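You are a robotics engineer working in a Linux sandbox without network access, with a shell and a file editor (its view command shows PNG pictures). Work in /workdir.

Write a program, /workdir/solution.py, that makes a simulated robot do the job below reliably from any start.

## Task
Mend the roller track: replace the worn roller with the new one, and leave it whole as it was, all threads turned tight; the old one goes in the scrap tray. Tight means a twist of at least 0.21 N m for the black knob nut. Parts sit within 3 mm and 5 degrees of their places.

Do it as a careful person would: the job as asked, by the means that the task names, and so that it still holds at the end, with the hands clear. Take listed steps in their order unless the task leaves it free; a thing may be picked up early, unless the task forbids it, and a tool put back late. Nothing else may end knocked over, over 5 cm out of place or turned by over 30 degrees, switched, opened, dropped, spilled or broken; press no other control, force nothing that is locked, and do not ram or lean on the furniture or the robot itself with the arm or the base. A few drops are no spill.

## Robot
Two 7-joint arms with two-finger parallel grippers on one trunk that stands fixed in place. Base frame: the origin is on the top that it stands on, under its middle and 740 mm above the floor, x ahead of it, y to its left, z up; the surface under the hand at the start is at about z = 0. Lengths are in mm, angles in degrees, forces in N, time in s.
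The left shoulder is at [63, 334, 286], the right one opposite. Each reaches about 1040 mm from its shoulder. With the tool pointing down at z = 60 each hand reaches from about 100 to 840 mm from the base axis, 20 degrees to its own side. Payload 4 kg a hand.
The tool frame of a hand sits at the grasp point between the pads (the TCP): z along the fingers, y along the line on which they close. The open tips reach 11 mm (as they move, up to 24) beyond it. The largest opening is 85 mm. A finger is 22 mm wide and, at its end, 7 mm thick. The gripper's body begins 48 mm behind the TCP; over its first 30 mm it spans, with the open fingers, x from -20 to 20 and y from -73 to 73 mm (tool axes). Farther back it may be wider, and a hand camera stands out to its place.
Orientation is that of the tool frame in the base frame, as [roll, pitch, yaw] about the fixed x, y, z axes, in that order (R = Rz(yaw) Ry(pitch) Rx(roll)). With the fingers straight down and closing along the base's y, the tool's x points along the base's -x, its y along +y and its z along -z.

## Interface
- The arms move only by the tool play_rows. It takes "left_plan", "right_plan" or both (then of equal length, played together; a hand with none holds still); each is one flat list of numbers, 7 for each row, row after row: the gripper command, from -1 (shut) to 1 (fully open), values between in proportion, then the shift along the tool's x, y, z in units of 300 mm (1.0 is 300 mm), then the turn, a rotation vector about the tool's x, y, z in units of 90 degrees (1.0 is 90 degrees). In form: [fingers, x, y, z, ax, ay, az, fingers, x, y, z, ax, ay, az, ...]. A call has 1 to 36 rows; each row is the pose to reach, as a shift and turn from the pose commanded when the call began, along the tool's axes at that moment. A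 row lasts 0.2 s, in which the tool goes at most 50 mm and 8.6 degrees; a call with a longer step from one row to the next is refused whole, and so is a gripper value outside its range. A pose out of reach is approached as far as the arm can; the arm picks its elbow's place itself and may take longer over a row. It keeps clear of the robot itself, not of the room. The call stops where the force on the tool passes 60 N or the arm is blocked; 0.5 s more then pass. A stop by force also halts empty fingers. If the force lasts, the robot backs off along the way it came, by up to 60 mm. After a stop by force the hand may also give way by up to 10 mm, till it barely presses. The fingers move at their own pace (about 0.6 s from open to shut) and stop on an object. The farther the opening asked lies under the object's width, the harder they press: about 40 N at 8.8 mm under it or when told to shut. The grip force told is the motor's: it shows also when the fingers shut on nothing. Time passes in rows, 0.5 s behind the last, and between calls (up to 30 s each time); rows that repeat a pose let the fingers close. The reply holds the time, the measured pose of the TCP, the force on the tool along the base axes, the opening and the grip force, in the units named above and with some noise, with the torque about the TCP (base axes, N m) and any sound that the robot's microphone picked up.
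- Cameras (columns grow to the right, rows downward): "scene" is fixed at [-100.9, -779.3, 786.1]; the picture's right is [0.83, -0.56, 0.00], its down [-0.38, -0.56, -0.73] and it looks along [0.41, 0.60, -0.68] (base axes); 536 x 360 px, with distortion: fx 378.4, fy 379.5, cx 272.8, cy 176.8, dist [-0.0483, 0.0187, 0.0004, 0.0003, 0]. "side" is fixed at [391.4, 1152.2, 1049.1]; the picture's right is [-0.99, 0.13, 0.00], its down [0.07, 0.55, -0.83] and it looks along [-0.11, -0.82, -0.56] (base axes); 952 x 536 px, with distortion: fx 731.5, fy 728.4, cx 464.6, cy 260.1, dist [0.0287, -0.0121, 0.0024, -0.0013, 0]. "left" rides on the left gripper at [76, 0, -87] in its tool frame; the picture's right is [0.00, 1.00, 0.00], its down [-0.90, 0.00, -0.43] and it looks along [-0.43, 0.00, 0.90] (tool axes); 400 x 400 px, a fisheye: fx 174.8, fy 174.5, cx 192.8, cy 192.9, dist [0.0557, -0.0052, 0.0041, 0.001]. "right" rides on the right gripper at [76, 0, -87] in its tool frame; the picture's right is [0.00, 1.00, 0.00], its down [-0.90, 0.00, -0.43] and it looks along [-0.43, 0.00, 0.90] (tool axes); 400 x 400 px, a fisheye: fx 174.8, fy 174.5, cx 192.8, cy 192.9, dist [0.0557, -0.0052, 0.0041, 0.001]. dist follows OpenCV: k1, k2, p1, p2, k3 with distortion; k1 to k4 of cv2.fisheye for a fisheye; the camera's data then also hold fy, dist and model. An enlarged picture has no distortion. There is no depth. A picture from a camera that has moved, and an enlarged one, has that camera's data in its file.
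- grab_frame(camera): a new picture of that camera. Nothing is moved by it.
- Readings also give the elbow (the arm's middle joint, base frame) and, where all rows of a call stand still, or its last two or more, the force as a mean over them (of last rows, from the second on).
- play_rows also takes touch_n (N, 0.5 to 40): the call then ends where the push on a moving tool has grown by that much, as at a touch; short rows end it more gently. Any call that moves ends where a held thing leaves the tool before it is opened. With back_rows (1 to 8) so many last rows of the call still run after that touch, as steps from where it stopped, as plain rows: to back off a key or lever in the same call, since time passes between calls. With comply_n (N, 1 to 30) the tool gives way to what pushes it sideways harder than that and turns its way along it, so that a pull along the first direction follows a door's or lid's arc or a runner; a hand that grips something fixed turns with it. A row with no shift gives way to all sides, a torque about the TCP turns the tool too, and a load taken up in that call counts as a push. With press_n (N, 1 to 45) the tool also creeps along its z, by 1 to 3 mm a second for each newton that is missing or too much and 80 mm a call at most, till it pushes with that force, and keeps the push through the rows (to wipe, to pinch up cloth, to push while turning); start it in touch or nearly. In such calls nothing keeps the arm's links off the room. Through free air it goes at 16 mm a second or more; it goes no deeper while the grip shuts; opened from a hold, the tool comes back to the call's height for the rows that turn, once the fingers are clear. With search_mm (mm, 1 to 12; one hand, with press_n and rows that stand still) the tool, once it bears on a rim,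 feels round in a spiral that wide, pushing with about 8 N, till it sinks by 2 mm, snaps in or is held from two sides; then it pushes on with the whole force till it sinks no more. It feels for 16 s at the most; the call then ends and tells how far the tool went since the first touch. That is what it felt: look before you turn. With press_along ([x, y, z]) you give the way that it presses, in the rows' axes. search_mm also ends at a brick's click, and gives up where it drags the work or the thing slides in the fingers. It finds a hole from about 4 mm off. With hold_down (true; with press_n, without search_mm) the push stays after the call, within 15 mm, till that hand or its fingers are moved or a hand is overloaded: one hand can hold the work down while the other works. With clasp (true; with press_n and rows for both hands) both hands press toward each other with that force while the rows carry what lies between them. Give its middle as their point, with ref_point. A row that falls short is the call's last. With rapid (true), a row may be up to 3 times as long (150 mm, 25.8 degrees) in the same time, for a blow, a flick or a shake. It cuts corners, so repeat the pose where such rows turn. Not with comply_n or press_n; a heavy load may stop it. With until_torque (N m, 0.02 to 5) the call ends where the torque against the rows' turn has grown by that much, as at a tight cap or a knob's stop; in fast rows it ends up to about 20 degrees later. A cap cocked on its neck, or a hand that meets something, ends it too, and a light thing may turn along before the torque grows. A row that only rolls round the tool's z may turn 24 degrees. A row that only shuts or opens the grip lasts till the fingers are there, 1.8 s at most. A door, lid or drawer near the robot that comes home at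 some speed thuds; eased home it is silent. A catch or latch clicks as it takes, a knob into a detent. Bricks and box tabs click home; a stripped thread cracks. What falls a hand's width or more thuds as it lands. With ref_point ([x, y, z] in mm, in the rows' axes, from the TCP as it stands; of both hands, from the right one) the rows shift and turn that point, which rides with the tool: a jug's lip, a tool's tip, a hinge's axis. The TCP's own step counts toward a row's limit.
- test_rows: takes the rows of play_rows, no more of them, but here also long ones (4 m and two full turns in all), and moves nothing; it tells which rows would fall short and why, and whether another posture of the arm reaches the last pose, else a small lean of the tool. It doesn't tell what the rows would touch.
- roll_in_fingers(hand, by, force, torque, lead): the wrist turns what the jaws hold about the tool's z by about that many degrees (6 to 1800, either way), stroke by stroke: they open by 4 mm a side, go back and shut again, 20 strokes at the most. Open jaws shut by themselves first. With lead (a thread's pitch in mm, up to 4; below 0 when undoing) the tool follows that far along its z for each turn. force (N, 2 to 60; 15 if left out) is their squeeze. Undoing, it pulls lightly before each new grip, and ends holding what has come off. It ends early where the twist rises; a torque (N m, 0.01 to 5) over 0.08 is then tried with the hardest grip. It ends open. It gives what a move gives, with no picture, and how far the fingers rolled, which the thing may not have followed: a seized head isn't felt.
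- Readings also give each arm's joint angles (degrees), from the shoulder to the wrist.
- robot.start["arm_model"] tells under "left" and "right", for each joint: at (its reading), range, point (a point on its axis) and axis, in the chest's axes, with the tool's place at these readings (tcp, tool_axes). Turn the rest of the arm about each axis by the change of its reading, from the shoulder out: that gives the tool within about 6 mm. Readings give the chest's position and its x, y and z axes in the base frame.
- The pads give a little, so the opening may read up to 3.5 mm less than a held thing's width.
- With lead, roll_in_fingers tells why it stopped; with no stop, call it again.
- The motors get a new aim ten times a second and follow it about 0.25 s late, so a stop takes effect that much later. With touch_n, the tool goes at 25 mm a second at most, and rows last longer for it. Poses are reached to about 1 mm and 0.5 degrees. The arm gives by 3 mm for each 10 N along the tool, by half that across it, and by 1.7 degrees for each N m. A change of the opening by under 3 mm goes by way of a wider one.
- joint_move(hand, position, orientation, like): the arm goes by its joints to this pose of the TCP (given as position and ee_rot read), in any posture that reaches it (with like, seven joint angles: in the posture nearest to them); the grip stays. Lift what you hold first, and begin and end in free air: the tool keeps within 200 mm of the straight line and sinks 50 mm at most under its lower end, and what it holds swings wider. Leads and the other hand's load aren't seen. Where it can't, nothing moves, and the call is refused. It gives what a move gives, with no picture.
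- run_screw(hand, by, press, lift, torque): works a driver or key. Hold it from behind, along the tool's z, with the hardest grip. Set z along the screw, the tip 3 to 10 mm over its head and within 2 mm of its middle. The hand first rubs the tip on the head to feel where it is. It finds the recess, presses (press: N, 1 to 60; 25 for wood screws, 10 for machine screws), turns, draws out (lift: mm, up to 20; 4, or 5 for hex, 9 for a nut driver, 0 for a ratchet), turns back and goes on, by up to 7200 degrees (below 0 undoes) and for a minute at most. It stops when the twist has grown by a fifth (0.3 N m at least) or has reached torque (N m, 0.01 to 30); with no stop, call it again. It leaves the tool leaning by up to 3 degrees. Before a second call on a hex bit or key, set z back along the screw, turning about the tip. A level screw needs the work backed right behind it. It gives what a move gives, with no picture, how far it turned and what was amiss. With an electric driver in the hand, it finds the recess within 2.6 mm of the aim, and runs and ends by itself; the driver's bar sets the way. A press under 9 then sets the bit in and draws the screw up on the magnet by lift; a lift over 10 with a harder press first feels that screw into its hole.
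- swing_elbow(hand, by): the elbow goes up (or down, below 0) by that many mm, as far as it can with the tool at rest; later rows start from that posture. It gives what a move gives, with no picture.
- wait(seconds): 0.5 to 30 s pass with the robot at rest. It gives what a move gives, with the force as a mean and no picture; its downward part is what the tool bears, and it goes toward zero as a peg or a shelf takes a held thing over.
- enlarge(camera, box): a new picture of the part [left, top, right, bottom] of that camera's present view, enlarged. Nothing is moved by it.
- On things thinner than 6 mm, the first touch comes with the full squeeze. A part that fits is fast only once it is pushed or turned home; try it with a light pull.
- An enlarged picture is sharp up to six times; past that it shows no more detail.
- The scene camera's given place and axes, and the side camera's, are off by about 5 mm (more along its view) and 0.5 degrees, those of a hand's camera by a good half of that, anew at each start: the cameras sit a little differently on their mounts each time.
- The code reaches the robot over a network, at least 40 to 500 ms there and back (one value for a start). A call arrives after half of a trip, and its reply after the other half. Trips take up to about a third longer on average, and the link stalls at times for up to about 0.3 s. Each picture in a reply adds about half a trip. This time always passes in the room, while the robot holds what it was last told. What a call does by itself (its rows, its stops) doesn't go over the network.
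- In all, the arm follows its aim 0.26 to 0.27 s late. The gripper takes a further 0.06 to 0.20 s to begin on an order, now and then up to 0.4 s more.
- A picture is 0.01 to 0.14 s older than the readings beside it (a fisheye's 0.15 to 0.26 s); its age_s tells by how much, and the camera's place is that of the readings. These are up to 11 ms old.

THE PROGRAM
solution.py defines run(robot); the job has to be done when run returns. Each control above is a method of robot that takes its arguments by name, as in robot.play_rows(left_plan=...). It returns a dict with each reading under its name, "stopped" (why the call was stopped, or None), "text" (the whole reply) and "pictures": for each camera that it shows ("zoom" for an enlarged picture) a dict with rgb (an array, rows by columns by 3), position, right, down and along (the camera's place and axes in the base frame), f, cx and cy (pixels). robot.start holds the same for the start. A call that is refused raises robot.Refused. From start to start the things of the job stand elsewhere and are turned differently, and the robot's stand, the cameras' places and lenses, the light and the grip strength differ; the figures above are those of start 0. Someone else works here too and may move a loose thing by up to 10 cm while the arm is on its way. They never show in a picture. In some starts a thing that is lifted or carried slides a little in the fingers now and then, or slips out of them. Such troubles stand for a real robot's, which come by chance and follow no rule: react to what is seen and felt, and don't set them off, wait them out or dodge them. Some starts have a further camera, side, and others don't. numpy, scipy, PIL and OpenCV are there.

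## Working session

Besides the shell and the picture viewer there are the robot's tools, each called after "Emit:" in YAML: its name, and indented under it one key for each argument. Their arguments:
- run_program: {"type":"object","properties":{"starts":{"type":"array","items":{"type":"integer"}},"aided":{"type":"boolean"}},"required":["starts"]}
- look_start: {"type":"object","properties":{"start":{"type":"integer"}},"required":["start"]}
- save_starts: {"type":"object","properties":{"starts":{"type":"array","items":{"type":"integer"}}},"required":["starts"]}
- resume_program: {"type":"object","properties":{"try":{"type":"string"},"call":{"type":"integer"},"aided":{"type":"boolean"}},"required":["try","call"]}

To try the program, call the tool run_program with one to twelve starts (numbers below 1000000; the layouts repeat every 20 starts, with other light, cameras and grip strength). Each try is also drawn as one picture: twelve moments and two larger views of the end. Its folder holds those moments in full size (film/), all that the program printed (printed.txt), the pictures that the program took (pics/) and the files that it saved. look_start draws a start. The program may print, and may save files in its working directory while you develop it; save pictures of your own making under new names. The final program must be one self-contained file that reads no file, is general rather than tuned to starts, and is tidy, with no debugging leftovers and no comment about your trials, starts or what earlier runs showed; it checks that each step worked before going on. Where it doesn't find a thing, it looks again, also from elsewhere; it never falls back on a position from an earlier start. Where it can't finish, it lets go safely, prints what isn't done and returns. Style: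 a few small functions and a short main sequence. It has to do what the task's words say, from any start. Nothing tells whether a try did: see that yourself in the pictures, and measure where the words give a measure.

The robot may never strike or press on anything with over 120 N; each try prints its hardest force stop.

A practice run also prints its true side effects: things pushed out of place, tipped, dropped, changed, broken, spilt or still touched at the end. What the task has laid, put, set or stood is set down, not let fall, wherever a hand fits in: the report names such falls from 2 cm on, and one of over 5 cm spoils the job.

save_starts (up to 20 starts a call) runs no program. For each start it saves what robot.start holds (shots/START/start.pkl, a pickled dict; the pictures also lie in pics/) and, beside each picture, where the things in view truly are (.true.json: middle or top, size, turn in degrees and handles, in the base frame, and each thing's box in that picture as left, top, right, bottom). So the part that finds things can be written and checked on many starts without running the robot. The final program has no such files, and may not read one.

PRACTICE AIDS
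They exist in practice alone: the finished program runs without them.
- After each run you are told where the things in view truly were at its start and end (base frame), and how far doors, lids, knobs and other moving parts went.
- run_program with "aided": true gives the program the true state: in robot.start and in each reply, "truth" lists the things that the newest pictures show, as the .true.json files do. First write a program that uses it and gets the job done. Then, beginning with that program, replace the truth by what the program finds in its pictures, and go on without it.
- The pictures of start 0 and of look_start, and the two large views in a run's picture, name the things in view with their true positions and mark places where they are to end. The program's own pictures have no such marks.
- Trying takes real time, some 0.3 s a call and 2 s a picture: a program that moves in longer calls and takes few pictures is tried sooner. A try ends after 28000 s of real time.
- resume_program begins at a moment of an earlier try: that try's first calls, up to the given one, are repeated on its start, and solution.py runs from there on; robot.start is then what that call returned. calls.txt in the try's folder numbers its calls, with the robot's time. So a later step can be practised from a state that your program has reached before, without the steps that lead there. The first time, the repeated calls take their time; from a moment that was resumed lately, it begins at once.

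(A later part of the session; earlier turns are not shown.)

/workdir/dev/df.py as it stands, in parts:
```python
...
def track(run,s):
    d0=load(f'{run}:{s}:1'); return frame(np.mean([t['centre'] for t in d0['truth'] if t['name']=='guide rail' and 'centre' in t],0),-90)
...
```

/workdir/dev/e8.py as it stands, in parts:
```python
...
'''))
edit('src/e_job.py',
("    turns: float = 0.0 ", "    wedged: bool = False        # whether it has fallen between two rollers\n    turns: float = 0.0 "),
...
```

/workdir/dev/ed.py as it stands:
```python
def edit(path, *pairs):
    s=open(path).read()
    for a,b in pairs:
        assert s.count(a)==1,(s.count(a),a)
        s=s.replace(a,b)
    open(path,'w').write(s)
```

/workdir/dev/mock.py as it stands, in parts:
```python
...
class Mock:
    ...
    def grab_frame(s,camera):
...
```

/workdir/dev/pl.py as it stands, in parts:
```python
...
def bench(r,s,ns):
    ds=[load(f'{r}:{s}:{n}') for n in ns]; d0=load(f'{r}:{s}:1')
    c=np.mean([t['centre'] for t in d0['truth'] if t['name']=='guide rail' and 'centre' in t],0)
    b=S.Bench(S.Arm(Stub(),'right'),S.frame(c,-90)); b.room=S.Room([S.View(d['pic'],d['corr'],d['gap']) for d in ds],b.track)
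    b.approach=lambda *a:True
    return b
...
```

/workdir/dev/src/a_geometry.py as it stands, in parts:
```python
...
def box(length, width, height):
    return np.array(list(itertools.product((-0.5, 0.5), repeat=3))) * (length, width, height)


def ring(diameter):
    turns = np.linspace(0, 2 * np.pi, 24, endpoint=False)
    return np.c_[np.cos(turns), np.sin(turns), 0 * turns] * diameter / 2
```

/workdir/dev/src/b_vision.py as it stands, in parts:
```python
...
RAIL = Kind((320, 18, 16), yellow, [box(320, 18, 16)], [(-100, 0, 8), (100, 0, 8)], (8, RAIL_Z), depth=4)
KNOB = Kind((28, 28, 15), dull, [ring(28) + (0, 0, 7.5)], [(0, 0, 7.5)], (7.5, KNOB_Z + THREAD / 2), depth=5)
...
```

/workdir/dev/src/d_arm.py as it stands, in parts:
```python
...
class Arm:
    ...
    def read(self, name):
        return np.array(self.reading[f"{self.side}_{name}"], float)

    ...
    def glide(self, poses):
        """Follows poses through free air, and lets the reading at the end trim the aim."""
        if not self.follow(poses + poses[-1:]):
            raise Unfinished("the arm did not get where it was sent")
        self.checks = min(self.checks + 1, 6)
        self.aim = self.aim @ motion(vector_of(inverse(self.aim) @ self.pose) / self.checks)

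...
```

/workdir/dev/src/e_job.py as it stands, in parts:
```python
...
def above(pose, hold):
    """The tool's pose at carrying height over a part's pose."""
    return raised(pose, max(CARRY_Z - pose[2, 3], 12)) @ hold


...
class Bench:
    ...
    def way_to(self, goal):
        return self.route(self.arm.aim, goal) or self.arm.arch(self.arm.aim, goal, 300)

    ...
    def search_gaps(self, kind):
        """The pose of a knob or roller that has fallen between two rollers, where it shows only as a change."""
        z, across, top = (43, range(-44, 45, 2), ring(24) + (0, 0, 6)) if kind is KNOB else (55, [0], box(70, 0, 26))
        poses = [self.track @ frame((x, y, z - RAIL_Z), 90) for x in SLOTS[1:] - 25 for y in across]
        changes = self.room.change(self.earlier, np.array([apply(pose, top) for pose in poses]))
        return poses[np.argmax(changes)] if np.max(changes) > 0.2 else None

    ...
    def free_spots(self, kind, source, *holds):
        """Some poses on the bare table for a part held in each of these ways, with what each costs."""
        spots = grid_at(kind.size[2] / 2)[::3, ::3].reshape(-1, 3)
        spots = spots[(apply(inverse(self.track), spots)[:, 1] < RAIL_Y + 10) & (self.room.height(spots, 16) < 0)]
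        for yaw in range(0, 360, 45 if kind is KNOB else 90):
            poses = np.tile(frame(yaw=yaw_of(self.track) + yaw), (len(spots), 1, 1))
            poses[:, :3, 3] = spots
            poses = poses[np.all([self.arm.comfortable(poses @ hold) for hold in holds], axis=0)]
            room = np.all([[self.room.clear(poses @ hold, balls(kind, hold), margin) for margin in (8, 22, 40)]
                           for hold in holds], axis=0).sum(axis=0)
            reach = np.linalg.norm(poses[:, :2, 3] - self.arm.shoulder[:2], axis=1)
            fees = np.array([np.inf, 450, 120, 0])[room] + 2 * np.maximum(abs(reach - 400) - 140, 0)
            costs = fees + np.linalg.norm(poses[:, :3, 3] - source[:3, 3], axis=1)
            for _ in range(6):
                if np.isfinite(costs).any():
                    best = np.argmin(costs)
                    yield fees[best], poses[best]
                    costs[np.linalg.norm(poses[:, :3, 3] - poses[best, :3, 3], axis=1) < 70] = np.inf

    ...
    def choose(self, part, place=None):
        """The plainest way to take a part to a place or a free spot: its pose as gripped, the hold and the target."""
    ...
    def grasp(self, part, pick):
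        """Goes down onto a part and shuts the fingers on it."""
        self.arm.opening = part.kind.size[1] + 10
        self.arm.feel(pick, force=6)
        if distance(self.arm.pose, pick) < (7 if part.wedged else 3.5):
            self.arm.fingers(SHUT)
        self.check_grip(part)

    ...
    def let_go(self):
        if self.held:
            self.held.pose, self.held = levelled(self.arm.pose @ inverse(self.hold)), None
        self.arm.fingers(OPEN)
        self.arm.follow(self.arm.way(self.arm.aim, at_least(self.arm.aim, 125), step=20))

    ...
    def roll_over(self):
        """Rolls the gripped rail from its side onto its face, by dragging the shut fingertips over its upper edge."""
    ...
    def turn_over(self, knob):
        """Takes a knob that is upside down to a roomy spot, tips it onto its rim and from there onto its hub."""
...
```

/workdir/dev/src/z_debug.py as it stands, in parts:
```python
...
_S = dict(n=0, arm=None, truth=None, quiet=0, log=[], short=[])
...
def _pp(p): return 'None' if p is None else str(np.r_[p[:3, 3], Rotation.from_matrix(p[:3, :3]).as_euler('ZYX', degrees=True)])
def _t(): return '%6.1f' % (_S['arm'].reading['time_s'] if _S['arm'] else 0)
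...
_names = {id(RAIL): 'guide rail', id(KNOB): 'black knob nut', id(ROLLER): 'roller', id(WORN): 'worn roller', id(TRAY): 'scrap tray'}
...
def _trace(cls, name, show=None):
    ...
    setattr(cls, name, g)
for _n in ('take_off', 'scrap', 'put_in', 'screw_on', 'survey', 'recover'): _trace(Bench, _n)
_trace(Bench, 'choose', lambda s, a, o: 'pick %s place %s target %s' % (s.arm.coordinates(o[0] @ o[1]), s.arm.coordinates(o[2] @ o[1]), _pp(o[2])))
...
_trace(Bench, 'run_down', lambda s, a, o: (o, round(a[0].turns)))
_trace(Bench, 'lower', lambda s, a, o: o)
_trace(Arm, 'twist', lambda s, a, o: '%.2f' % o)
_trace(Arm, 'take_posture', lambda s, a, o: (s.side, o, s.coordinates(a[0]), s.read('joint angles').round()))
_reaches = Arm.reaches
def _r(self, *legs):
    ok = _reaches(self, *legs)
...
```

```bash
cd /workdir/dev; cat > e9.py <<'EOF'
from ed import edit
edit('src/e_job.py',
('''        z, across, top = (43, range(-44, 45, 2), ring(24) + (0, 0, 6)) if kind is KNOB else (55, [0], box(70, 0, 26))
''', '''        z, across, top = (43, range(-44, 45, 2), ring(24) + (0, 0, 6)) if kind is KNOB else (
            55, [0], np.linspace((-45, 0, 13), (45, 0, 13), 24))
'''),
('''            costs = fees + np.linalg.norm''', '''            if kind is KNOB:        # best in line with its rail, so as not to be carried over the rollers
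                fees += 1.5 * abs((poses[:, :3, 3] - source[:3, 3]) @ self.track[:3, 1])
            costs = fees + np.linalg.norm'''))
edit('src/z_debug.py',
("for _n in ('take_off', 'scrap', 'put_in', 'screw_on', 'survey', 'recover'):", "for _n in ('take_off', 'scrap', 'put_in', 'screw_on', 'survey', 'recover', 'turn_over', 'roll_over'):"),
("_trace(Bench, 'lower', lambda s, a, o: o)", "_trace(Bench, 'lower', lambda s, a, o: o)\n_trace(Bench, 'deliver', lambda s, a, o: 'sunk %.1f' % o)\n_trace(Bench, 'search_gaps', lambda s, a, o: _pp(o))\ndef _where(robot, kind):\n    return [(t['centre'], t['yaw'], t['tilt']) for t in robot.grab_frame(camera='scene').get('truth') or [] if t['name'] == _names[id(kind)] and 'centre' in t]"))
EOF
python3 e9.py
cat > src/x_flip.py <<'EOF'

# ======================= DEV ONLY: capsize a knob and a rail on purpose, then go on as usual =======================
_list = list_steps
def list_steps(bench):
    steps = _list(bench); knob, rail = steps[0][1], steps[2][1]
    def capsize(knob):
        bench.turn_over(knob); _S['short'].append(_t() + ' capsized ' + str(_where(bench.arm.robot, KNOB)))
    def roll(rail):
        source, hold, _ = bench.choose(rail, rail.home); bench.arm.glide(bench.way_to(above(source, hold))); bench.grasp(rail, source @ hold)
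        bench.roll_over(); bench.let_go(); _S['short'].append(_t() + ' rolled ' + str(_where(bench.arm.robot, RAIL)))
    def report(knob): _S['short'].append(_t() + ' end ' + str(_where(bench.arm.robot, KNOB)) + str(_where(bench.arm.robot, RAIL)))
    return [steps[0], steps[2], (roll, rail), steps[7], (capsize, knob), steps[9], (report, knob)]
EOF
cat > build.sh <<'EOF'
#!/bin/bash
cd /workdir/dev/src
cat a_geometry.py b_vision.py c_room.py d_arm.py e_job.py > ../../solution.py
[ "$1" != final ] && cat z_debug.py >> ../../solution.py
[ "$1" == drop ] && cat y_drop.py >> ../../solution.py
[ -f "x_$1.py" ] && cat "x_$1.py" >> ../../solution.py
python3 -c "import ast;ast.parse(open('/workdir/solution.py').read())" && wc -l ../../solution.py
EOF
./build.sh flip; cat mockall.sh; sed -n 1,60p mock.py
```

```text
1148 ../../solution.py
cd /workdir/dev
(OMP_NUM_THREADS=1 python3 mock.py 0 1 2 3 4 5 6 7 8 9 > /tmp/mA.txt 2>&1 &  OMP_NUM_THREADS=1 python3 mock.py 10 11 12 13 14 15 16 17 18 19 > /tmp/mB.txt 2>&1; wait); cat /tmp/mA.txt /tmp/mB.txt | grep -v '^END' | grep -v '^ *$' | cut -c1-160 | uniq -f1
"""A crude kinematic stand-in for the robot: only for catching Python errors and looking at plans."""
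import sys,os,importlib.util,itertools; sys.path.insert(0,'/workdir/dev')
import numpy as np,cv2
from cam import load; from tr import truth
spec=importlib.util.spec_from_file_location('sol','/workdir/solution.py'); S=importlib.util.module_from_spec(spec); sys.modules['sol']=S; spec.loader.exec_module(S)
from scipy.spatial.transform import Rotation as Rot
class Refused(Exception): pass
class Mock:
    Refused=Refused
    def __init__(s,k):
        s.start=d=load(k); s.t=0; s.calls=0
        s.P={n:S.frame(d[n+'_position'],*d[n+'_ee_rot'][::-1]) for n in ('left','right')}
        s.cmd=dict(s.P); s.gap={'left':85,'right':85}; s.held=None; s.tz=0
        s.mount={n:S.inverse(s.P[n])@S.View(d['pictures'][n]).pose for n in s.P}
        T=truth(k); s.obj=[]; c=np.mean([t['centre'] for t in T if t['name']=='black knob nut'],0); s.c=c
        add=lambda name,solid,col,pose,w=0:s.obj.append(dict(name=name,solid=solid,col=col,pose=pose,w=w,turn=0))
        add('frame',S.box(320,154,20),(120,120,125),S.frame((c[0],c[1],10),-90))
        for y in (-68,68):
            add('wall',S.box(320,18,20)+(0,0,6),(150,150,150),S.frame((c[0]+y,c[1],30),-90))
            add('rail',S.RAIL.solids[0],(190,160,50),S.frame((c[0]+y,c[1],54),-90),18)
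            add('knob',np.vstack([S.ring(28)+(0,0,7.5),S.ring(26)+(0,0,0)]),(45,45,48),S.frame((c[0]+y,c[1],69.5),-90),27); s.obj[-1]['home']=s.obj[-1]['pose']
        add('mat',S.box(880,2000,0),(75,120,148),S.frame((325,c[1]+390,-0.01))); s.obj[-1]['low']=2
        add('other',S.box(250,400,30),(150,110,80),S.frame((280,c[1]+700,15)))
        for y in S.SLOTS: add('roller',S.ROLLER.solids[0],(80,72,66) if y==-75 else (50,85,175),S.frame((c[0],c[1]+y,36)),28)
        for t in T:
            if t['name']=='roller' and t['centre'][2]<32:
                add('roller',S.ROLLER.solids[0],(50,85,175),S.frame(t['centre'],t['yaw']+90),28); add('rest',S.box(160,60,8),(170,170,175),S.frame((*t['centre'][:2],4),t['yaw']+90))
            if t['name']=='leaflet': add('leaflet',np.array([(x,y,z) for x in(-210,210) for y,z in((-96,0),(96,0),(96,265))],float),(220,220,215),S.frame((*t['centre'][:2],0),t['yaw']))
        tr=[t for t in T if t['name']=='scrap tray'] or [dict(centre=(c[0]+10,c[1]-300),yaw=-90)]
        add('tray',S.box(180,110,4),(170,50,50),S.frame((*tr[0]['centre'][:2],33),tr[0]['yaw']+90)); s.obj[-1]['low']=1
    def read(s,stopped=None):
        r=dict(stopped=stopped,text='',time_s=s.t); s.calls+=1
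        for n in s.P:
            r.update({n+'_position':s.P[n][:3,3].tolist(),n+'_ee_rot':Rot.from_matrix(s.P[n][:3,:3]).as_euler('xyz',degrees=True).tolist(),n+'_finger_gap':s.gap[n],n+'_contact_force':[0,0,0],n+'_ft_torque':[0,0,s.tz],n+'_joint angles':[np.degrees(np.arctan2(s.P[n][1,3]+330,s.P[n][0,3]-60))]*7})
        return r
    def wait(s,seconds): s.t+=seconds+.3; return s.read()
    def joint_move(s,hand,position,orientation,like): s.P[hand]=s.cmd[hand]=S.frame(position,*orientation[::-1]); s.t+=8; return s.read()
    def test_rows(s,**k): assert len(list(k.values())[0])<=36*7; return dict(text='every row is in reach')
    def play_rows(s,left_plan=None,right_plan=None,touch_n=None,until_torque=None,press_n=None,**k):
        n='left' if left_plan else 'right'; rows=np.reshape(left_plan or right_plan,(-1,7)); assert len(rows)<=36
        base=s.cmd[n]; last=np.eye(4); s.t+=.8
        for r in rows:
            M=S.motion(np.r_[r[1:4]*300,r[4:]*90]); d=S.vector_of(S.inverse(last)@M); last=M; s.t+=.2
            roll=np.abs(d[:5]).max()<1e-2
            if np.linalg.norm(d[:3])>50 or np.linalg.norm(d[3:])>(24 if roll else 8.6): raise Refused(str(d))
            new=base@M; dyaw=S.wrap(S.yaw_of(new)-S.yaw_of(s.cmd[n])); s.cmd[n]=s.P[n]=new; g=(r[0]+1)*42.5
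            if g>10: 
                if s.held and s.held['name']=='knob' and S.distance(s.held['pose'],s.held['home'])<14 and s.held['turn']>=2160: s.held['turn']=2159; s.held['pose']=S.raised(s.held['home'],6)
                s.held=None; s.gap[n]=g; s.tz=0
            elif not s.held:
                tip=S.apply(new,(0,0,19)); o=[o for o in s.obj if o['w'] and (abs(S.apply(S.inverse(o['pose']),tip))<np.ptp(o['solid'],axis=0)/2+4).all()]
                if o: s.held=o[0]; s.rel=S.inverse(new)@o[0]['pose']
                s.gap[n]=o[0]['w'] if o else 0
            h=s.held
            if h and h['name']=='knob' and h['turn']<2160:
                h['turn']+=dyaw; h['pose']=S.raised(h['home'],h['turn']/360); s.tz=max(0,-h['turn']*.01) if dyaw<=0 else 0
                s.P[n]=S.raised(new,(h['pose']-new@s.rel)[2,3]*.8)
                if until_torque and s.tz>until_torque: s.cmd[n]=s.P[n]; return s.read('torque')
            elif h: h['pose']=new@s.rel
        h=s.held
```

```bash
cd /workdir/dev; ls; cat build.sh; wc -l src/*.py; cat src/x_flip.py
```

```text
base.py
build.sh
c2.py
cal.py
cam.py
col.py
cr.py
df.py
df2.py
df3.py
e1.py
e2.py
e3.py
e4.py
e5.py
e6.py
e7.py
e8.py
e9.py
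ed.py
es.py
ev.py
exp.sh
gm.py
lt.py
m.png
m_left.png
m_right.png
m_scene.png
mock.py
mockall.sh
mont.py
mv.py
ov.py
pl.py
pm.py
pp.py
rm.py
rs.py
sl.py
sol_015.py
sol_021_debug.py
sol_021_final.py
solution.py
src
src015
src021
src_e7
sv.py
t1.py
tr.py
vv.py
x1.py
x2.py
zm.py
#!/bin/bash
cd /workdir/dev/src
cat a_geometry.py b_vision.py c_room.py d_arm.py e_job.py > ../../solution.py
[ "$1" != final ] && cat z_debug.py >> ../../solution.py
[ "$1" == drop ] && cat y_drop.py >> ../../solution.py
[ -f "x_$1.py" ] && cat "x_$1.py" >> ../../solution.py
python3 -c "import ast;ast.parse(open('/workdir/solution.py').read())" && wc -l ../../solution.py
   85 src/a_geometry.py
  193 src/b_vision.py
   75 src/c_room.py
  161 src/d_arm.py
  543 src/e_job.py
  133 src/motion0.py
   12 src/x_flip.py
   14 src/x_resume.py
   26 src/y_drop.py
   79 src/z_debug.py
 1321 total

# ======================= DEV ONLY: capsize a knob and a rail on purpose, then go on as usual =======================
_list = list_steps
def list_steps(bench):
    steps = _list(bench); knob, rail = steps[0][1], steps[2][1]
    def capsize(knob):
        bench.turn_over(knob); _S['short'].append(_t() + ' capsized ' + str(_where(bench.arm.robot, KNOB)))
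    def roll(rail):
        source, hold, _ = bench.choose(rail, rail.home); bench.arm.glide(bench.way_to(above(source, hold))); bench.grasp(rail, source @ hold)
        bench.roll_over(); bench.let_go(); _S['short'].append(_t() + ' rolled ' + str(_where(bench.arm.robot, RAIL)))
    def report(knob): _S['short'].append(_t() + ' end ' + str(_where(bench.arm.robot, KNOB)) + str(_where(bench.arm.robot, RAIL)))
    return [steps[0], steps[2], (roll, rail), steps[7], (capsize, knob), steps[9], (report, knob)]
```

```bash
cd /workdir/dev; cat src/a_geometry.py src/b_vision.py
```

```text
"""Mend the roller track: knobs and rails off, worn roller into the tray, new roller in, rails and knobs back on.

Lengths are in mm and angles in degrees. A pose is a 4 x 4 matrix in the base frame. A part's own frame sits at
its middle, with x along its length and z up.
"""
import itertools
from contextlib import suppress
from dataclasses import dataclass
from typing import Callable

import cv2
import numpy as np
from scipy.optimize import least_squares
from scipy.spatial.transform import Rotation


class Unfinished(Exception):
    """A step could not be done."""


# ---------------------------------------------------------------- geometry

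inverse = np.linalg.inv


def frame(position=(0, 0, 0), yaw=0.0, pitch=0.0, roll=0.0):
    pose = np.eye(4)
    pose[:3, :3] = Rotation.from_euler("ZYX", [yaw, pitch, roll], degrees=True).as_matrix()
    pose[:3, 3] = position
    return pose


def motion(vector):
    """The pose given by a shift and a rotation vector."""
    pose = np.eye(4)
    pose[:3, :3] = Rotation.from_rotvec(vector[3:], degrees=True).as_matrix()
    pose[:3, 3] = vector[:3]
    return pose


def vector_of(pose):
    return np.r_[pose[:3, 3], Rotation.from_matrix(pose[:3, :3]).as_rotvec(degrees=True)]


def apply(pose, points):
    return np.asarray(points, float) @ pose[:3, :3].T + pose[:3, 3]


def raised(pose, height):
    return frame((0, 0, height)) @ pose


def at_least(pose, z):
    return raised(pose, max(z - pose[2, 3], 0))


def yaw_of(pose):
    return np.degrees(np.arctan2(pose[..., 1, 0], pose[..., 0, 0]))


def levelled(pose):
    return frame(pose[:3, 3], yaw_of(pose))


def distance(a, b):
    return np.linalg.norm(a[:3, 3] - b[:3, 3])


def wrap(angle):
    return (angle + 180) % 360 - 180


def steps(first, last, step):
    """Even steps, none longer than step, that lead from first to last."""
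    return np.linspace(first, last, int(abs(last - first) / step) + 2)[1:]


def box(length, width, height):
    return np.array(list(itertools.product((-0.5, 0.5), repeat=3))) * (length, width, height)


def ring(diameter):
    turns = np.linspace(0, 2 * np.pi, 24, endpoint=False)
    return np.c_[np.cos(turns), np.sin(turns), 0 * turns] * diameter / 2


# ---------------------------------------------------------------- the things, as drawn on the leaflet

def ramp(value, zero, one):
    return np.clip((value - zero) / (one - zero), 0, 1)


def chroma(rgb):
    """Log ratios of red and of blue to green, which hardly change with the light."""
    light = np.log(rgb + 4.0)
    return light[..., 0] - light[..., 1], light[..., 2] - light[..., 1]


def yellow(rgb):
    r, b = chroma(rgb)
    return ramp(b, -0.22, -0.42) * ramp(r, 0.55, 0.4)


def blue(rgb):
    return ramp(chroma(rgb)[1], 0.32, 0.45)


def red(rgb):
    r, b = chroma(rgb)
    return ramp(r, 0.25, 0.4) * ramp(b, -0.5, -0.35)


def dull(rgb):
    r, b = chroma(rgb)
    return ramp(r, -0.28, -0.16) * ramp(r, 0.5, 0.3) * ramp(abs(b), 0.4, 0.28) * ramp(rgb.max(axis=-1), 150, 110)


@dataclass(eq=False)
class Kind:
    size: tuple
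    colour: Callable
    solids: list                # corner points of the convex pieces that show in the kind's colour
    holes: tuple = ()           # middles of the holes in its top
    levels: tuple = ()          # heights of its middle where it may lie: on the table, in its places, on the track
    depth: float = 0.0          # how far below its middle the fingertips reach when they grip it


RAIL_Y, RAIL_Z, KNOB_Z, ROLLER_Z, TRACK_TOP, HOLE = 68.0, 54.0, 69.5, 36.0, 78.0, 7.2
THREAD = 6.0            # how far a knob stands above its seat where its thread begins; the pitch is 1 mm
SLOTS = np.arange(-125, 126, 50)
TRACK = Kind((320, 154, 16), yellow, [box(320, 18, 16) + (0, y, 0) for y in (-RAIL_Y, RAIL_Y)],
             [(x, y, 8) for x in (-100, 100) for y in (-RAIL_Y, RAIL_Y)])
RAIL = Kind((320, 18, 16), yellow, [box(320, 18, 16)], [(-100, 0, 8), (100, 0, 8)], (8, RAIL_Z), depth=4)
KNOB = Kind((28, 28, 15), dull, [ring(28) + (0, 0, 7.5)], [(0, 0, 7.5)], (7.5, KNOB_Z + THREAD / 2), depth=5)
ROLLER = Kind((141, 28, 28), blue, [np.vstack([ring(27.7)[:, ::-1] + (x, 0, 0) for x in (-57, 57)])], (),
              (14, 28, ROLLER_Z, 56), depth=8)
WORN = Kind(ROLLER.size, dull, ROLLER.solids, (), (14, 18), depth=8)
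TRAY = Kind((180, 110, 35), red, [box(180, 110, 0) + (0, 0, 17.5)], (), (17.5,))


# ---------------------------------------------------------------- seeing

SURE = 0.33             # the share of an outline that must be borne out for a thing to count as seen
LYING, ASKEW, HELD = (10, 10, 0, 0, 0, 10), (10, 10, 10, 0, 5, 10), (12, 0.5, 2, 0, 5, 0.5)     # spreads for fit
CELL = 4
GRID = np.dstack(np.meshgrid(np.arange(-200.0, 800, CELL), np.arange(-1100.0, 1100, CELL), indexing="ij"))


def grid_at(z):
    return np.dstack([GRID, np.full(GRID.shape[:2], z)])


class View:
    """A picture with its camera."""

    def __init__(self, picture, correction=np.eye(4), gap=0.0):
        self.lens, self.rgb, self.gap = picture, picture["rgb"].astype(np.float32), gap
        axes = Rotation.from_matrix(np.column_stack([picture[axis] for axis in ("right", "down", "along")]))
        self.pose = motion(np.r_[picture["position"], axes.as_rotvec(degrees=True)]) @ correction

    def project(self, points):
        """Pixels of points in the base frame, and whether the camera has a free view that way."""
        x, y, z = np.moveaxis(apply(inverse(self.pose), points), -1, 0)
        k, off_axis = self.lens["dist"], np.hypot(x, y) + 1e-9
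        angle = np.arctan2(off_axis, z)
        if self.lens.get("model") == "fisheye":
            x, y = np.array([x, y]) * angle * np.polyval([*k[::-1], 1], angle ** 2) / off_axis
            gripper = (y > 0.04) & (abs(x) < 0.3 + 1.2 * y)
            between_fingers = (y < 0.48) & (abs(x) < self.gap / 330)
            seen = (angle < 1.05) & (between_fingers | ~gripper)
        else:
            z = np.maximum(z, 1.0)
            x, y = np.array([x, y]) * np.polyval([k[1], k[0], 1], (off_axis / z) ** 2) / z
            seen = angle < 0.75
        pixels = np.stack([self.lens["cx"] + self.lens["f"] * x, self.lens["cy"] + self.lens["fy"] * y], axis=-1)
        return pixels, seen & ((pixels > 1) & (pixels < np.array(self.rgb.shape[1::-1]) - 2)).all(axis=-1)

    def sample(self, pixels):
        return cv2.remap(self.rgb, pixels.astype(np.float32), None, cv2.INTER_LINEAR)

    def from_above(self, z):
        """The colours on the table's grid at height z, and the cells that the picture shows."""
        pixels, seen = self.project(grid_at(z))
        return self.sample(pixels), seen


def outline(view, kind, pose):
    """Points along a thing's silhouette and holes, the way it runs there and whether it is a hole's rim."""
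    loops, points, ways, rims = [], [], [], []
    for solid in kind.solids:
        rays = apply(pose, solid) - view.pose[:3, 3]
        flat = rays[:, :2] / np.maximum(-rays[:, 2:], 1.0)
        loops.append((solid[cv2.convexHull(flat.astype(np.float32), returnPoints=False).ravel()], False))
    for corners, rim in loops + [(ring(HOLE)[::-2] + hole, True) for hole in kind.holes]:
        for a, b in zip(corners, np.roll(corners, -1, axis=0)):
            way, count = (b - a) / np.linalg.norm(b - a), int(np.clip(np.linalg.norm(b - a) / 2, 1, 40))
            if abs(way[0]) > 0.9 or a[2] + b[2] > -6 or pose[2, 3] > 70:     # else a support may hide this end
                points += [a + (b - a) * (k + 0.5) / count for k in range(count)]
                ways += [way] * count
                rims += [rim] * count
    return np.array(points), np.array(ways), np.array(rims)


def edges(view, kind, pose, reach):
    """Looks across the expected outline, reach pixels each way, for the place where the thing's colour ends.

    Gives the outline's points in view, their normals in the picture, the pixels found, whether one was found, and
    whether the outline runs across the thing there.
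    """
    points, ways, rims = outline(view, kind, pose)
    pixels, seen = view.project(apply(pose, points))
    normals = (view.project(apply(pose, points + 0.5 * ways))[0] - pixels)[:, ::-1] * (-1, 1)
    normals /= np.linalg.norm(normals, axis=1, keepdims=True) + 1e-9
    steps = np.arange(-reach - 2, reach + 2.1, 0.5)
    profile = view.sample(pixels[:, None] + steps[:, None] * normals[:, None])
    inside, light = kind.colour(profile), profile.sum(axis=2) + 1
    slope = np.linalg.norm(profile[:, 5:-3] - profile[:, 3:-5], axis=2)
    darker = ramp(light[:, 8:] / light[:, :-8], 0.9, 0.7) * rims[:, None]
    gate, steps = inside[:, :-8] * np.maximum(1 - inside[:, 8:], darker), steps[4:-4]
    peak = steps[np.argmax(slope * gate * np.exp(-(steps / reach) ** 2), axis=1)]
    near = np.abs(steps - peak[:, None]) <= 1.5
    weights = slope ** 2 * near + 1e-6
    pixels += normals * ((weights * steps).sum(axis=1) / weights.sum(axis=1))[:, None]
    found, across = (gate * near).max(axis=1) > 0.4, abs(ways[:, 0]) < 0.7
    return [column[seen] for column in (points, normals, pixels, found, across)]


def fit(views, kind, pose, spread, mount_spread=(0,) * 6):
    """Lays a thing's outline onto the pictures.

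    The spreads tell how far the thing's pose and the camera's mounting may be off (shift, then turn). Gives the
    pose, the correction to the camera, and the share of the outline that the pictures bear out, along the thing or
    across it, whichever is less.
    """
    spreads = np.r_[spread, mount_spread] * np.repeat((1, kind is not KNOB, 1, 1), 3)
    free, values = spreads > 0, np.zeros(np.count_nonzero(spreads))
    cameras = [view.pose for view in views]

    def settle(values):
        change = np.zeros(12)
        change[free] = values * spreads[free]
        for view, camera in zip(views, cameras):
            view.pose = camera @ motion(change[6:])
        return pose @ motion(change[:6]), motion(change[6:])

    def misfit(values):
        placed = settle(values)[0]
        return np.concatenate([((view.project(apply(placed, points))[0] - pixels) * normals).sum(axis=1) * found
                               for view, (points, normals, pixels, found, _) in zip(views, matches)])

    def softened(values):
        errors = misfit(values)
        return np.r_[errors / (1 + (errors * 8 / reach) ** 2) ** 0.3, values]

    for reach in (12, 12, 8, 5, 3, 3):
        matches = [edges(view, kind, settle(values)[0], reach) for view in views]
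        values = least_squares(softened, values, max_nfev=12).x
    found, across = (np.concatenate([match[k] for match in matches]) for k in (3, 4))
    good = found & (np.abs(misfit(values)) < 1.2)
    return (*settle(values), min(good[group].sum() / max(group.sum(), 6) for group in (across, ~across)))


def candidates(views, kind, z):
    """Level poses at height z where the pictures show a patch of the kind's colour and shape, best first."""
    layers = [view.from_above(z + np.vstack(kind.solids)[:, 2].mean()) for view in views]
    votes, voters = np.sum([(kind.colour(rgb) * seen, seen) for rgb, seen in layers], axis=0)
    evidence = np.float32(votes / np.maximum(voters, 1))
    yaws, scores, half = np.arange(0, 1 if kind is KNOB else 180, 4), [], int(kind.size[0] / CELL / 1.6) + 8
    for yaw in yaws:
        shape = np.zeros((2 * half + 1,) * 2, np.uint8)
        for solid in kind.solids:
            corners = (apply(frame(yaw=yaw), solid)[:, 1::-1] / CELL + half) * 16
            cv2.fillConvexPoly(shape, cv2.convexHull(corners.astype(np.int32)), 1, shift=4)
        core, rim = cv2.erode(shape, None), cv2.dilate(shape, None, iterations=4) - cv2.dilate(shape, None)
        scores.append(cv2.filter2D(evidence, -1, core / core.sum() - 1.5 * rim / rim.sum()))
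    best, turn = np.max(scores, axis=0), np.argmax(scores, axis=0)
    peaks = np.argwhere((best == cv2.dilate(best, np.ones((9, 9)))) & (best > 0.2))
    return [frame((*GRID[i, j], z), yaws[turn[i, j]]) for i, j in sorted(peaks, key=lambda p: -best[tuple(p)])]
```

```bash
cd /workdir/dev; cat src/c_room.py src/d_arm.py
```

```text
class Room:
    """What a set of pictures tells about the table: how high things stand on it, and where a loose thing lies."""

    def __init__(self, views, track):
        self.views, self.track, self.widened = views, track, {}
        along, across, _ = np.moveaxis(apply(inverse(track), grid_at(0)), -1, 0)
        layers = [(np.dstack(chroma(rgb)), seen) for rgb, seen in (view.from_above(0) for view in views)]
        in_front = (abs(along) < 400) & (across < -85) & (across > -200)
        mat = np.median(np.vstack([tint[seen & in_front] for tint, seen in layers]), axis=0)
        bare = [seen & (np.linalg.norm(tint - mat, axis=2) < 0.4 * np.linalg.norm(mat)) for tint, seen in layers]
        bare = cv2.medianBlur(np.uint8(np.any(bare, axis=0)), 3)
        patches = cv2.connectedComponents(bare)[1]
        table = np.uint8(np.isin(patches, patches[in_front & (bare > 0)]))
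        cv2.fillConvexPoly(table, cv2.convexHull(cv2.findNonZero(table)), 1)
        leaflet = cv2.morphologyEx((1 - bare) * (across > 95), cv2.MORPH_OPEN, np.ones((25, 25)))
        front = np.min(across[(leaflet > 0) & (abs(along) < 230)], initial=150)
        x, y = np.moveaxis(GRID, -1, 0)
        self.top = np.max([np.where(table, np.where(bare, -50, 55), 600),      # a wall or shelf may stand beside it
                           np.where((abs(along) < 165) & (abs(across) < 82), TRACK_TOP, -50),
                           np.where(leaflet, np.minimum(1.4 * (across - front) + 10, 270), -50),
                           np.where((x < 82) & (abs(y) < 35), 105, -50),                        # the robot's bracket,
                           np.where(np.hypot(x, y) < 52, 400, -50),                             # its pole
                           np.where(np.hypot(x - 60, abs(y) - 330) < 50, 400, -50)], axis=0)    # and its arms' feet

    def height(self, points, radius):
        """The top of the highest thing within radius of each point."""
        size = 2 * round(radius / CELL) + 1
        if size not in self.widened:
            disc = cv2.getStructuringElement(cv2.MORPH_ELLIPSE, (size, size))
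            self.widened[size] = cv2.dilate(self.top.astype(np.float32), disc)
        cells = np.clip(np.round((points[..., :2] - GRID[0, 0]) / CELL).astype(int), 0, np.array(self.top.shape) - 1)
        return self.widened[size][cells[..., 0], cells[..., 1]]

    def clear(self, poses, balls, margin):
        """For each pose, whether the balls that ride with it stay above all things within margin of them."""
        poses = np.asarray(poses)
        middles = [poses[:, :3] @ np.r_[ball[:3], 1] for ball in balls]
        return np.all([middle[:, 2] - radius > self.height(middle, radius + margin)
                       for middle, radius in zip(middles, balls[:, 3])], axis=0)

    def change(self, earlier, points):
        """For each row of points, how much its look differs from that in earlier pictures from the same places."""
        total, count = 0, 1e-6
        for old in earlier:
            new = min(self.views, key=lambda view: distance(view.pose, old.pose))
            (pixels, seen), (pixels_now, _) = old.project(points), new.project(points)
            change = abs(np.log((new.sample(pixels_now) + 10) / (old.sample(pixels) + 10))).mean(axis=2)
            total, count = total + (np.minimum(change, 0.3) * seen).sum(axis=1), count + seen.sum(axis=1)
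        return total / count

    def locate(self, kind, last, others, views, least):
        """The pose of a thing that was last seen at last, if at all, and is none of the others; or None."""
        def possible(pose):
            hidden = kind.colour is dull and (abs(apply(inverse(self.track), pose[:3, 3])[:2]) < (160, 56)).all()
            taken = any(np.hypot(*(pose - other)[:2, 3]) < 20 for other in others)
            return self.height(pose[:3, 3], 0) < 100 and not hidden and not taken

        def rated(guess, spread=LYING, doubt=0.0):
            pose, _, support = fit(views, kind, guess, spread)
            if last is not None:
                doubt += max(np.hypot(*(pose - last)[:2, 3]) - 110, 0) / 500
            return (support - doubt) * possible(pose), pose

        found = [(0, None) if last is None else rated(last)]
        for level in kind.levels if found[0][0] < 0.7 else ():
            guesses = [guess for guess in filter(possible, candidates(views, kind, level))
                       if kind is RAIL or (level > 30) == (self.height(guess[:3, 3], 0) == TRACK_TOP)]
            found += [rated(guess) for guess in guesses[:4]] + [rated(guess, ASKEW, 0.2) for guess in guesses[:1]]
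        rating, pose = max(found, key=lambda entry: entry[0])
        if rating < least:
            return None
        turn = 0 if last is None else wrap(yaw_of(last) - yaw_of(pose))
        return at_least(pose, kind.levels[0]) @ frame(yaw=turn if kind is KNOB else 180 * (abs(turn) > 90))


# ---------------------------------------------------------------- the arm

DOWN = frame(roll=180)
WRIST = np.array([0, 0, -310, 1.0])
OPEN, SHUT = 38.0, 0.0
HAND = np.array([(0, -23, 13, 11), (0, 23, 13, 11), (0, -33, -22, 16), (0, 33, -22, 16), (0, -36, -62, 20),
                 (0, 36, -62, 20), (76, 0, -90, 22), (-58, 0, -95, 24), (0, 0, -120, 46), (0, 0, -200, 46),
                 (0, 0, -300, 60)], float)     # balls (x, y, z, radius) that fill the hand and the wrist


class Arm:
    """One arm. Rows count from the pose last commanded, which no reading tells, so it is followed here as aim."""

    def __init__(self, robot, side):
        self.robot, self.side, self.reading = robot, side, robot.start
        self.shoulder = np.array([60, 330 if side == "left" else -330, 285.0])
        self.aim, self.checks, self.opening = self.pose, 1, OPEN
        self.correction = np.eye(4)

    def read(self, name):
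        return np.array(self.reading[f"{self.side}_{name}"], float)

    @property
    def pose(self):
        return frame(self.read("position"), *self.read("ee_rot")[::-1])

    def look(self):
        picture = self.robot.grab_frame(camera=self.side)["pictures"][self.side]
        return View(picture, self.correction, self.read("finger_gap"))

    def holds(self, kind):
        return -5 < self.read("finger_gap") - kind.size[1] < 2.5

    def twist(self, centre):
        """The torque against tightening, about the upright axis through centre."""
        lever = (self.read("position") - centre) / 1000
        return (self.read("ft_torque") + np.cross(lever, self.read("contact_force")))[2]

    # ---- reach

    def azimuth(self, point):
        return np.degrees(np.arctan2(point[..., 1] - self.shoulder[1], point[..., 0] - self.shoulder[0]))

    def comfortable(self, poses):
        """For each pose, whether the elbow and the last joint stay well inside their ranges."""
        poses = np.asarray(poses)
        wrists = poses[..., :3, :] @ WRIST
        span = np.linalg.norm(wrists - self.shoulder, axis=-1)
        return (span > 248) & (span < 715) & (abs(wrap(yaw_of(poses) - self.azimuth(wrists))) < 150)

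    def reaches(self, *legs):
        """Asks the robot whether it can follow these lists of poses, one after the other."""
        poses = [pose for leg in legs for pose in leg[::-(len(leg) * len(legs) // 36 + 1)][::-1]]
        return "every row is in reach" in self.robot.test_rows(**self.plan(poses, [OPEN] * 36))["text"]

    def lifted(self, pose, z):
        """The pose at height z or above, drawn toward the shoulder if it would be out of reach up there."""
        pose = at_least(pose, z)
        x, y, up = pose[:3] @ WRIST - self.shoulder
        excess = min(np.sqrt(max(714 ** 2 - up ** 2, 0)) / np.hypot(x, y) - 1, 0)
        return frame((x * excess, y * excess, 0)) @ pose

    # ---- ways

    def coordinates(self, pose):
        """Position, heading, lean and tilt, with the heading counted the way the last joint can turn."""
        angles = Rotation.from_matrix((pose @ DOWN)[:3, :3]).as_euler("ZYX", degrees=True)
        outward = self.azimuth(pose[:3] @ WRIST)
        return np.r_[pose[:3, 3], outward + wrap(angles[0] - outward), angles[1:]]

    def way(self, start, goal, step=35, bend=0, turning=(0, 1)):
        """Poses, one for each row, from start to goal: bent round the shoulder, and turning over a part of the way."""
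        a, b, share = self.coordinates(start), self.coordinates(goal), np.linspace(0, 1, 51)
        path = a + (b - a) * np.repeat([share, ramp(share, *turning)], 3, axis=0).T
        plane = (path[:, :2] - self.shoulder[:2]) @ (1, 1j)
        detour = bend * (plane[0] * (plane[-1] / plane[0]) ** share - plane)
        path[:, :2] += np.c_[detour.real, detour.imag]
        moves = np.diff(path, axis=0, prepend=path[:1])
        rows = np.cumsum(np.maximum(np.linalg.norm(moves[:, :3], axis=1) / step, abs(moves[:, 3:]).sum(axis=1) / 8))
        path = np.transpose([np.interp(steps(0, rows[-1], 1), rows, column) for column in path.T])
        poses = np.tile(np.eye(4), (len(path), 1, 1))
        poses[:, :3, :3] = Rotation.from_euler("ZYX", path[:, 3:], degrees=True).as_matrix()
        poses[:, :3, 3] = path[:, :3]
        return list(poses @ DOWN)

    def arch(self, start, goal, z, bend=1, turning=(0, 1), allowed=len):
        """A way that goes across at height z or above; None if that part of it is not allowed."""
        ends = [self.lifted(pose, z) for pose in (start, goal)]
        across = self.way(*ends, 30, bend, turning)
        return self.way(start, ends[0]) + across + self.way(ends[1], goal) if allowed(across) else None

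    # ---- moving

    def plan(self, poses, openings):
        rows, turn = [], np.zeros(3)
        for pose, opening in zip(poses, openings):
            shift, short = np.split(vector_of(inverse(self.aim) @ pose), 2)
            long = short * (1 - 360 / max(np.linalg.norm(short), 1e-6))
            turn = min(short, long, key=lambda option: np.linalg.norm(option - turn))
            rows.append([opening / 42.5 - 1, *shift / 300, *turn / 90])
        return {f"{self.side}_plan": np.round(rows, 6).ravel().tolist()}

    def follow(self, poses, openings=None, **options):
        """Plays the poses as rows. Gives False if something stopped the arm."""
        openings = openings or [self.opening] * len(poses)
        for k in range(0, len(poses), 36):
            self.reading = self.robot.play_rows(**self.plan(poses[k:k + 36], openings[k:]), **options)
            self.aim, self.opening = poses[k:k + 36][-1], openings[k:k + 36][-1]
            short = distance(self.aim, self.pose) > (2 if "out of reach" in self.reading["text"] else 10)
            if self.reading["stopped"] or "press_n" in options or short:
                self.aim, self.checks = self.pose, 1
                return False
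        return True

    def glide(self, poses):
        """Follows poses through free air, and lets the reading at the end trim the aim."""
        if not self.follow(poses + poses[-1:]):
            raise Unfinished("the arm did not get where it was sent")
        self.checks = min(self.checks + 1, 6)
        self.aim = self.aim @ motion(vector_of(inverse(self.aim) @ self.pose) / self.checks)

    def move(self, goal, step=35):
        self.glide(self.way(self.aim, goal, step))

    def feel(self, goal, force, step=5):
        """Moves slowly and stops at a touch. Gives False if there was one."""
        return self.follow(self.way(self.aim, goal, step), touch_n=force)

    def press(self, poses, force, **options):
        """Plays the poses while pushing straight down."""
        self.follow(poses, press_n=force, press_along=(-self.aim[2, :3]).tolist(), **options)

    def fingers(self, opening):
        self.follow([self.aim], [opening])

    def take_posture(self, pose):
        """Goes by the joints to a high pose, with the elbow up. Gives False if the robot finds no way."""
        sign = 1 if self.side == "right" else -1
        outward, heading = self.azimuth(pose[:3] @ WRIST), self.coordinates(pose)[3]
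        try:
            self.reading = self.robot.joint_move(
                hand=self.side, position=pose[:3, 3].tolist(),
                orientation=Rotation.from_matrix(pose[:3, :3]).as_euler("xyz", degrees=True).tolist(),
                like=[sign * outward, 10, 0, 95, 0, 75, sign * (heading - outward)])
        except self.robot.Refused:
            return False
        self.aim, self.checks = (self.pose, 1) if distance(pose, self.pose) > 3 else (pose, 6)
        return True

    def travel(self, pose):
        """Takes the empty hand up and across to a high pose, or as near as it gets.

        It goes by the joints, since in rows the elbow drifts aside till the first joint is at its end.
        """
        if self.aim[2, 3] < pose[2, 3] - 10:
            self.follow(self.way(self.aim, self.lifted(self.aim, pose[2, 3])))
        if not self.take_posture(pose):
            self.follow(self.way(self.aim, pose, bend=1))
            self.take_posture(pose)
```

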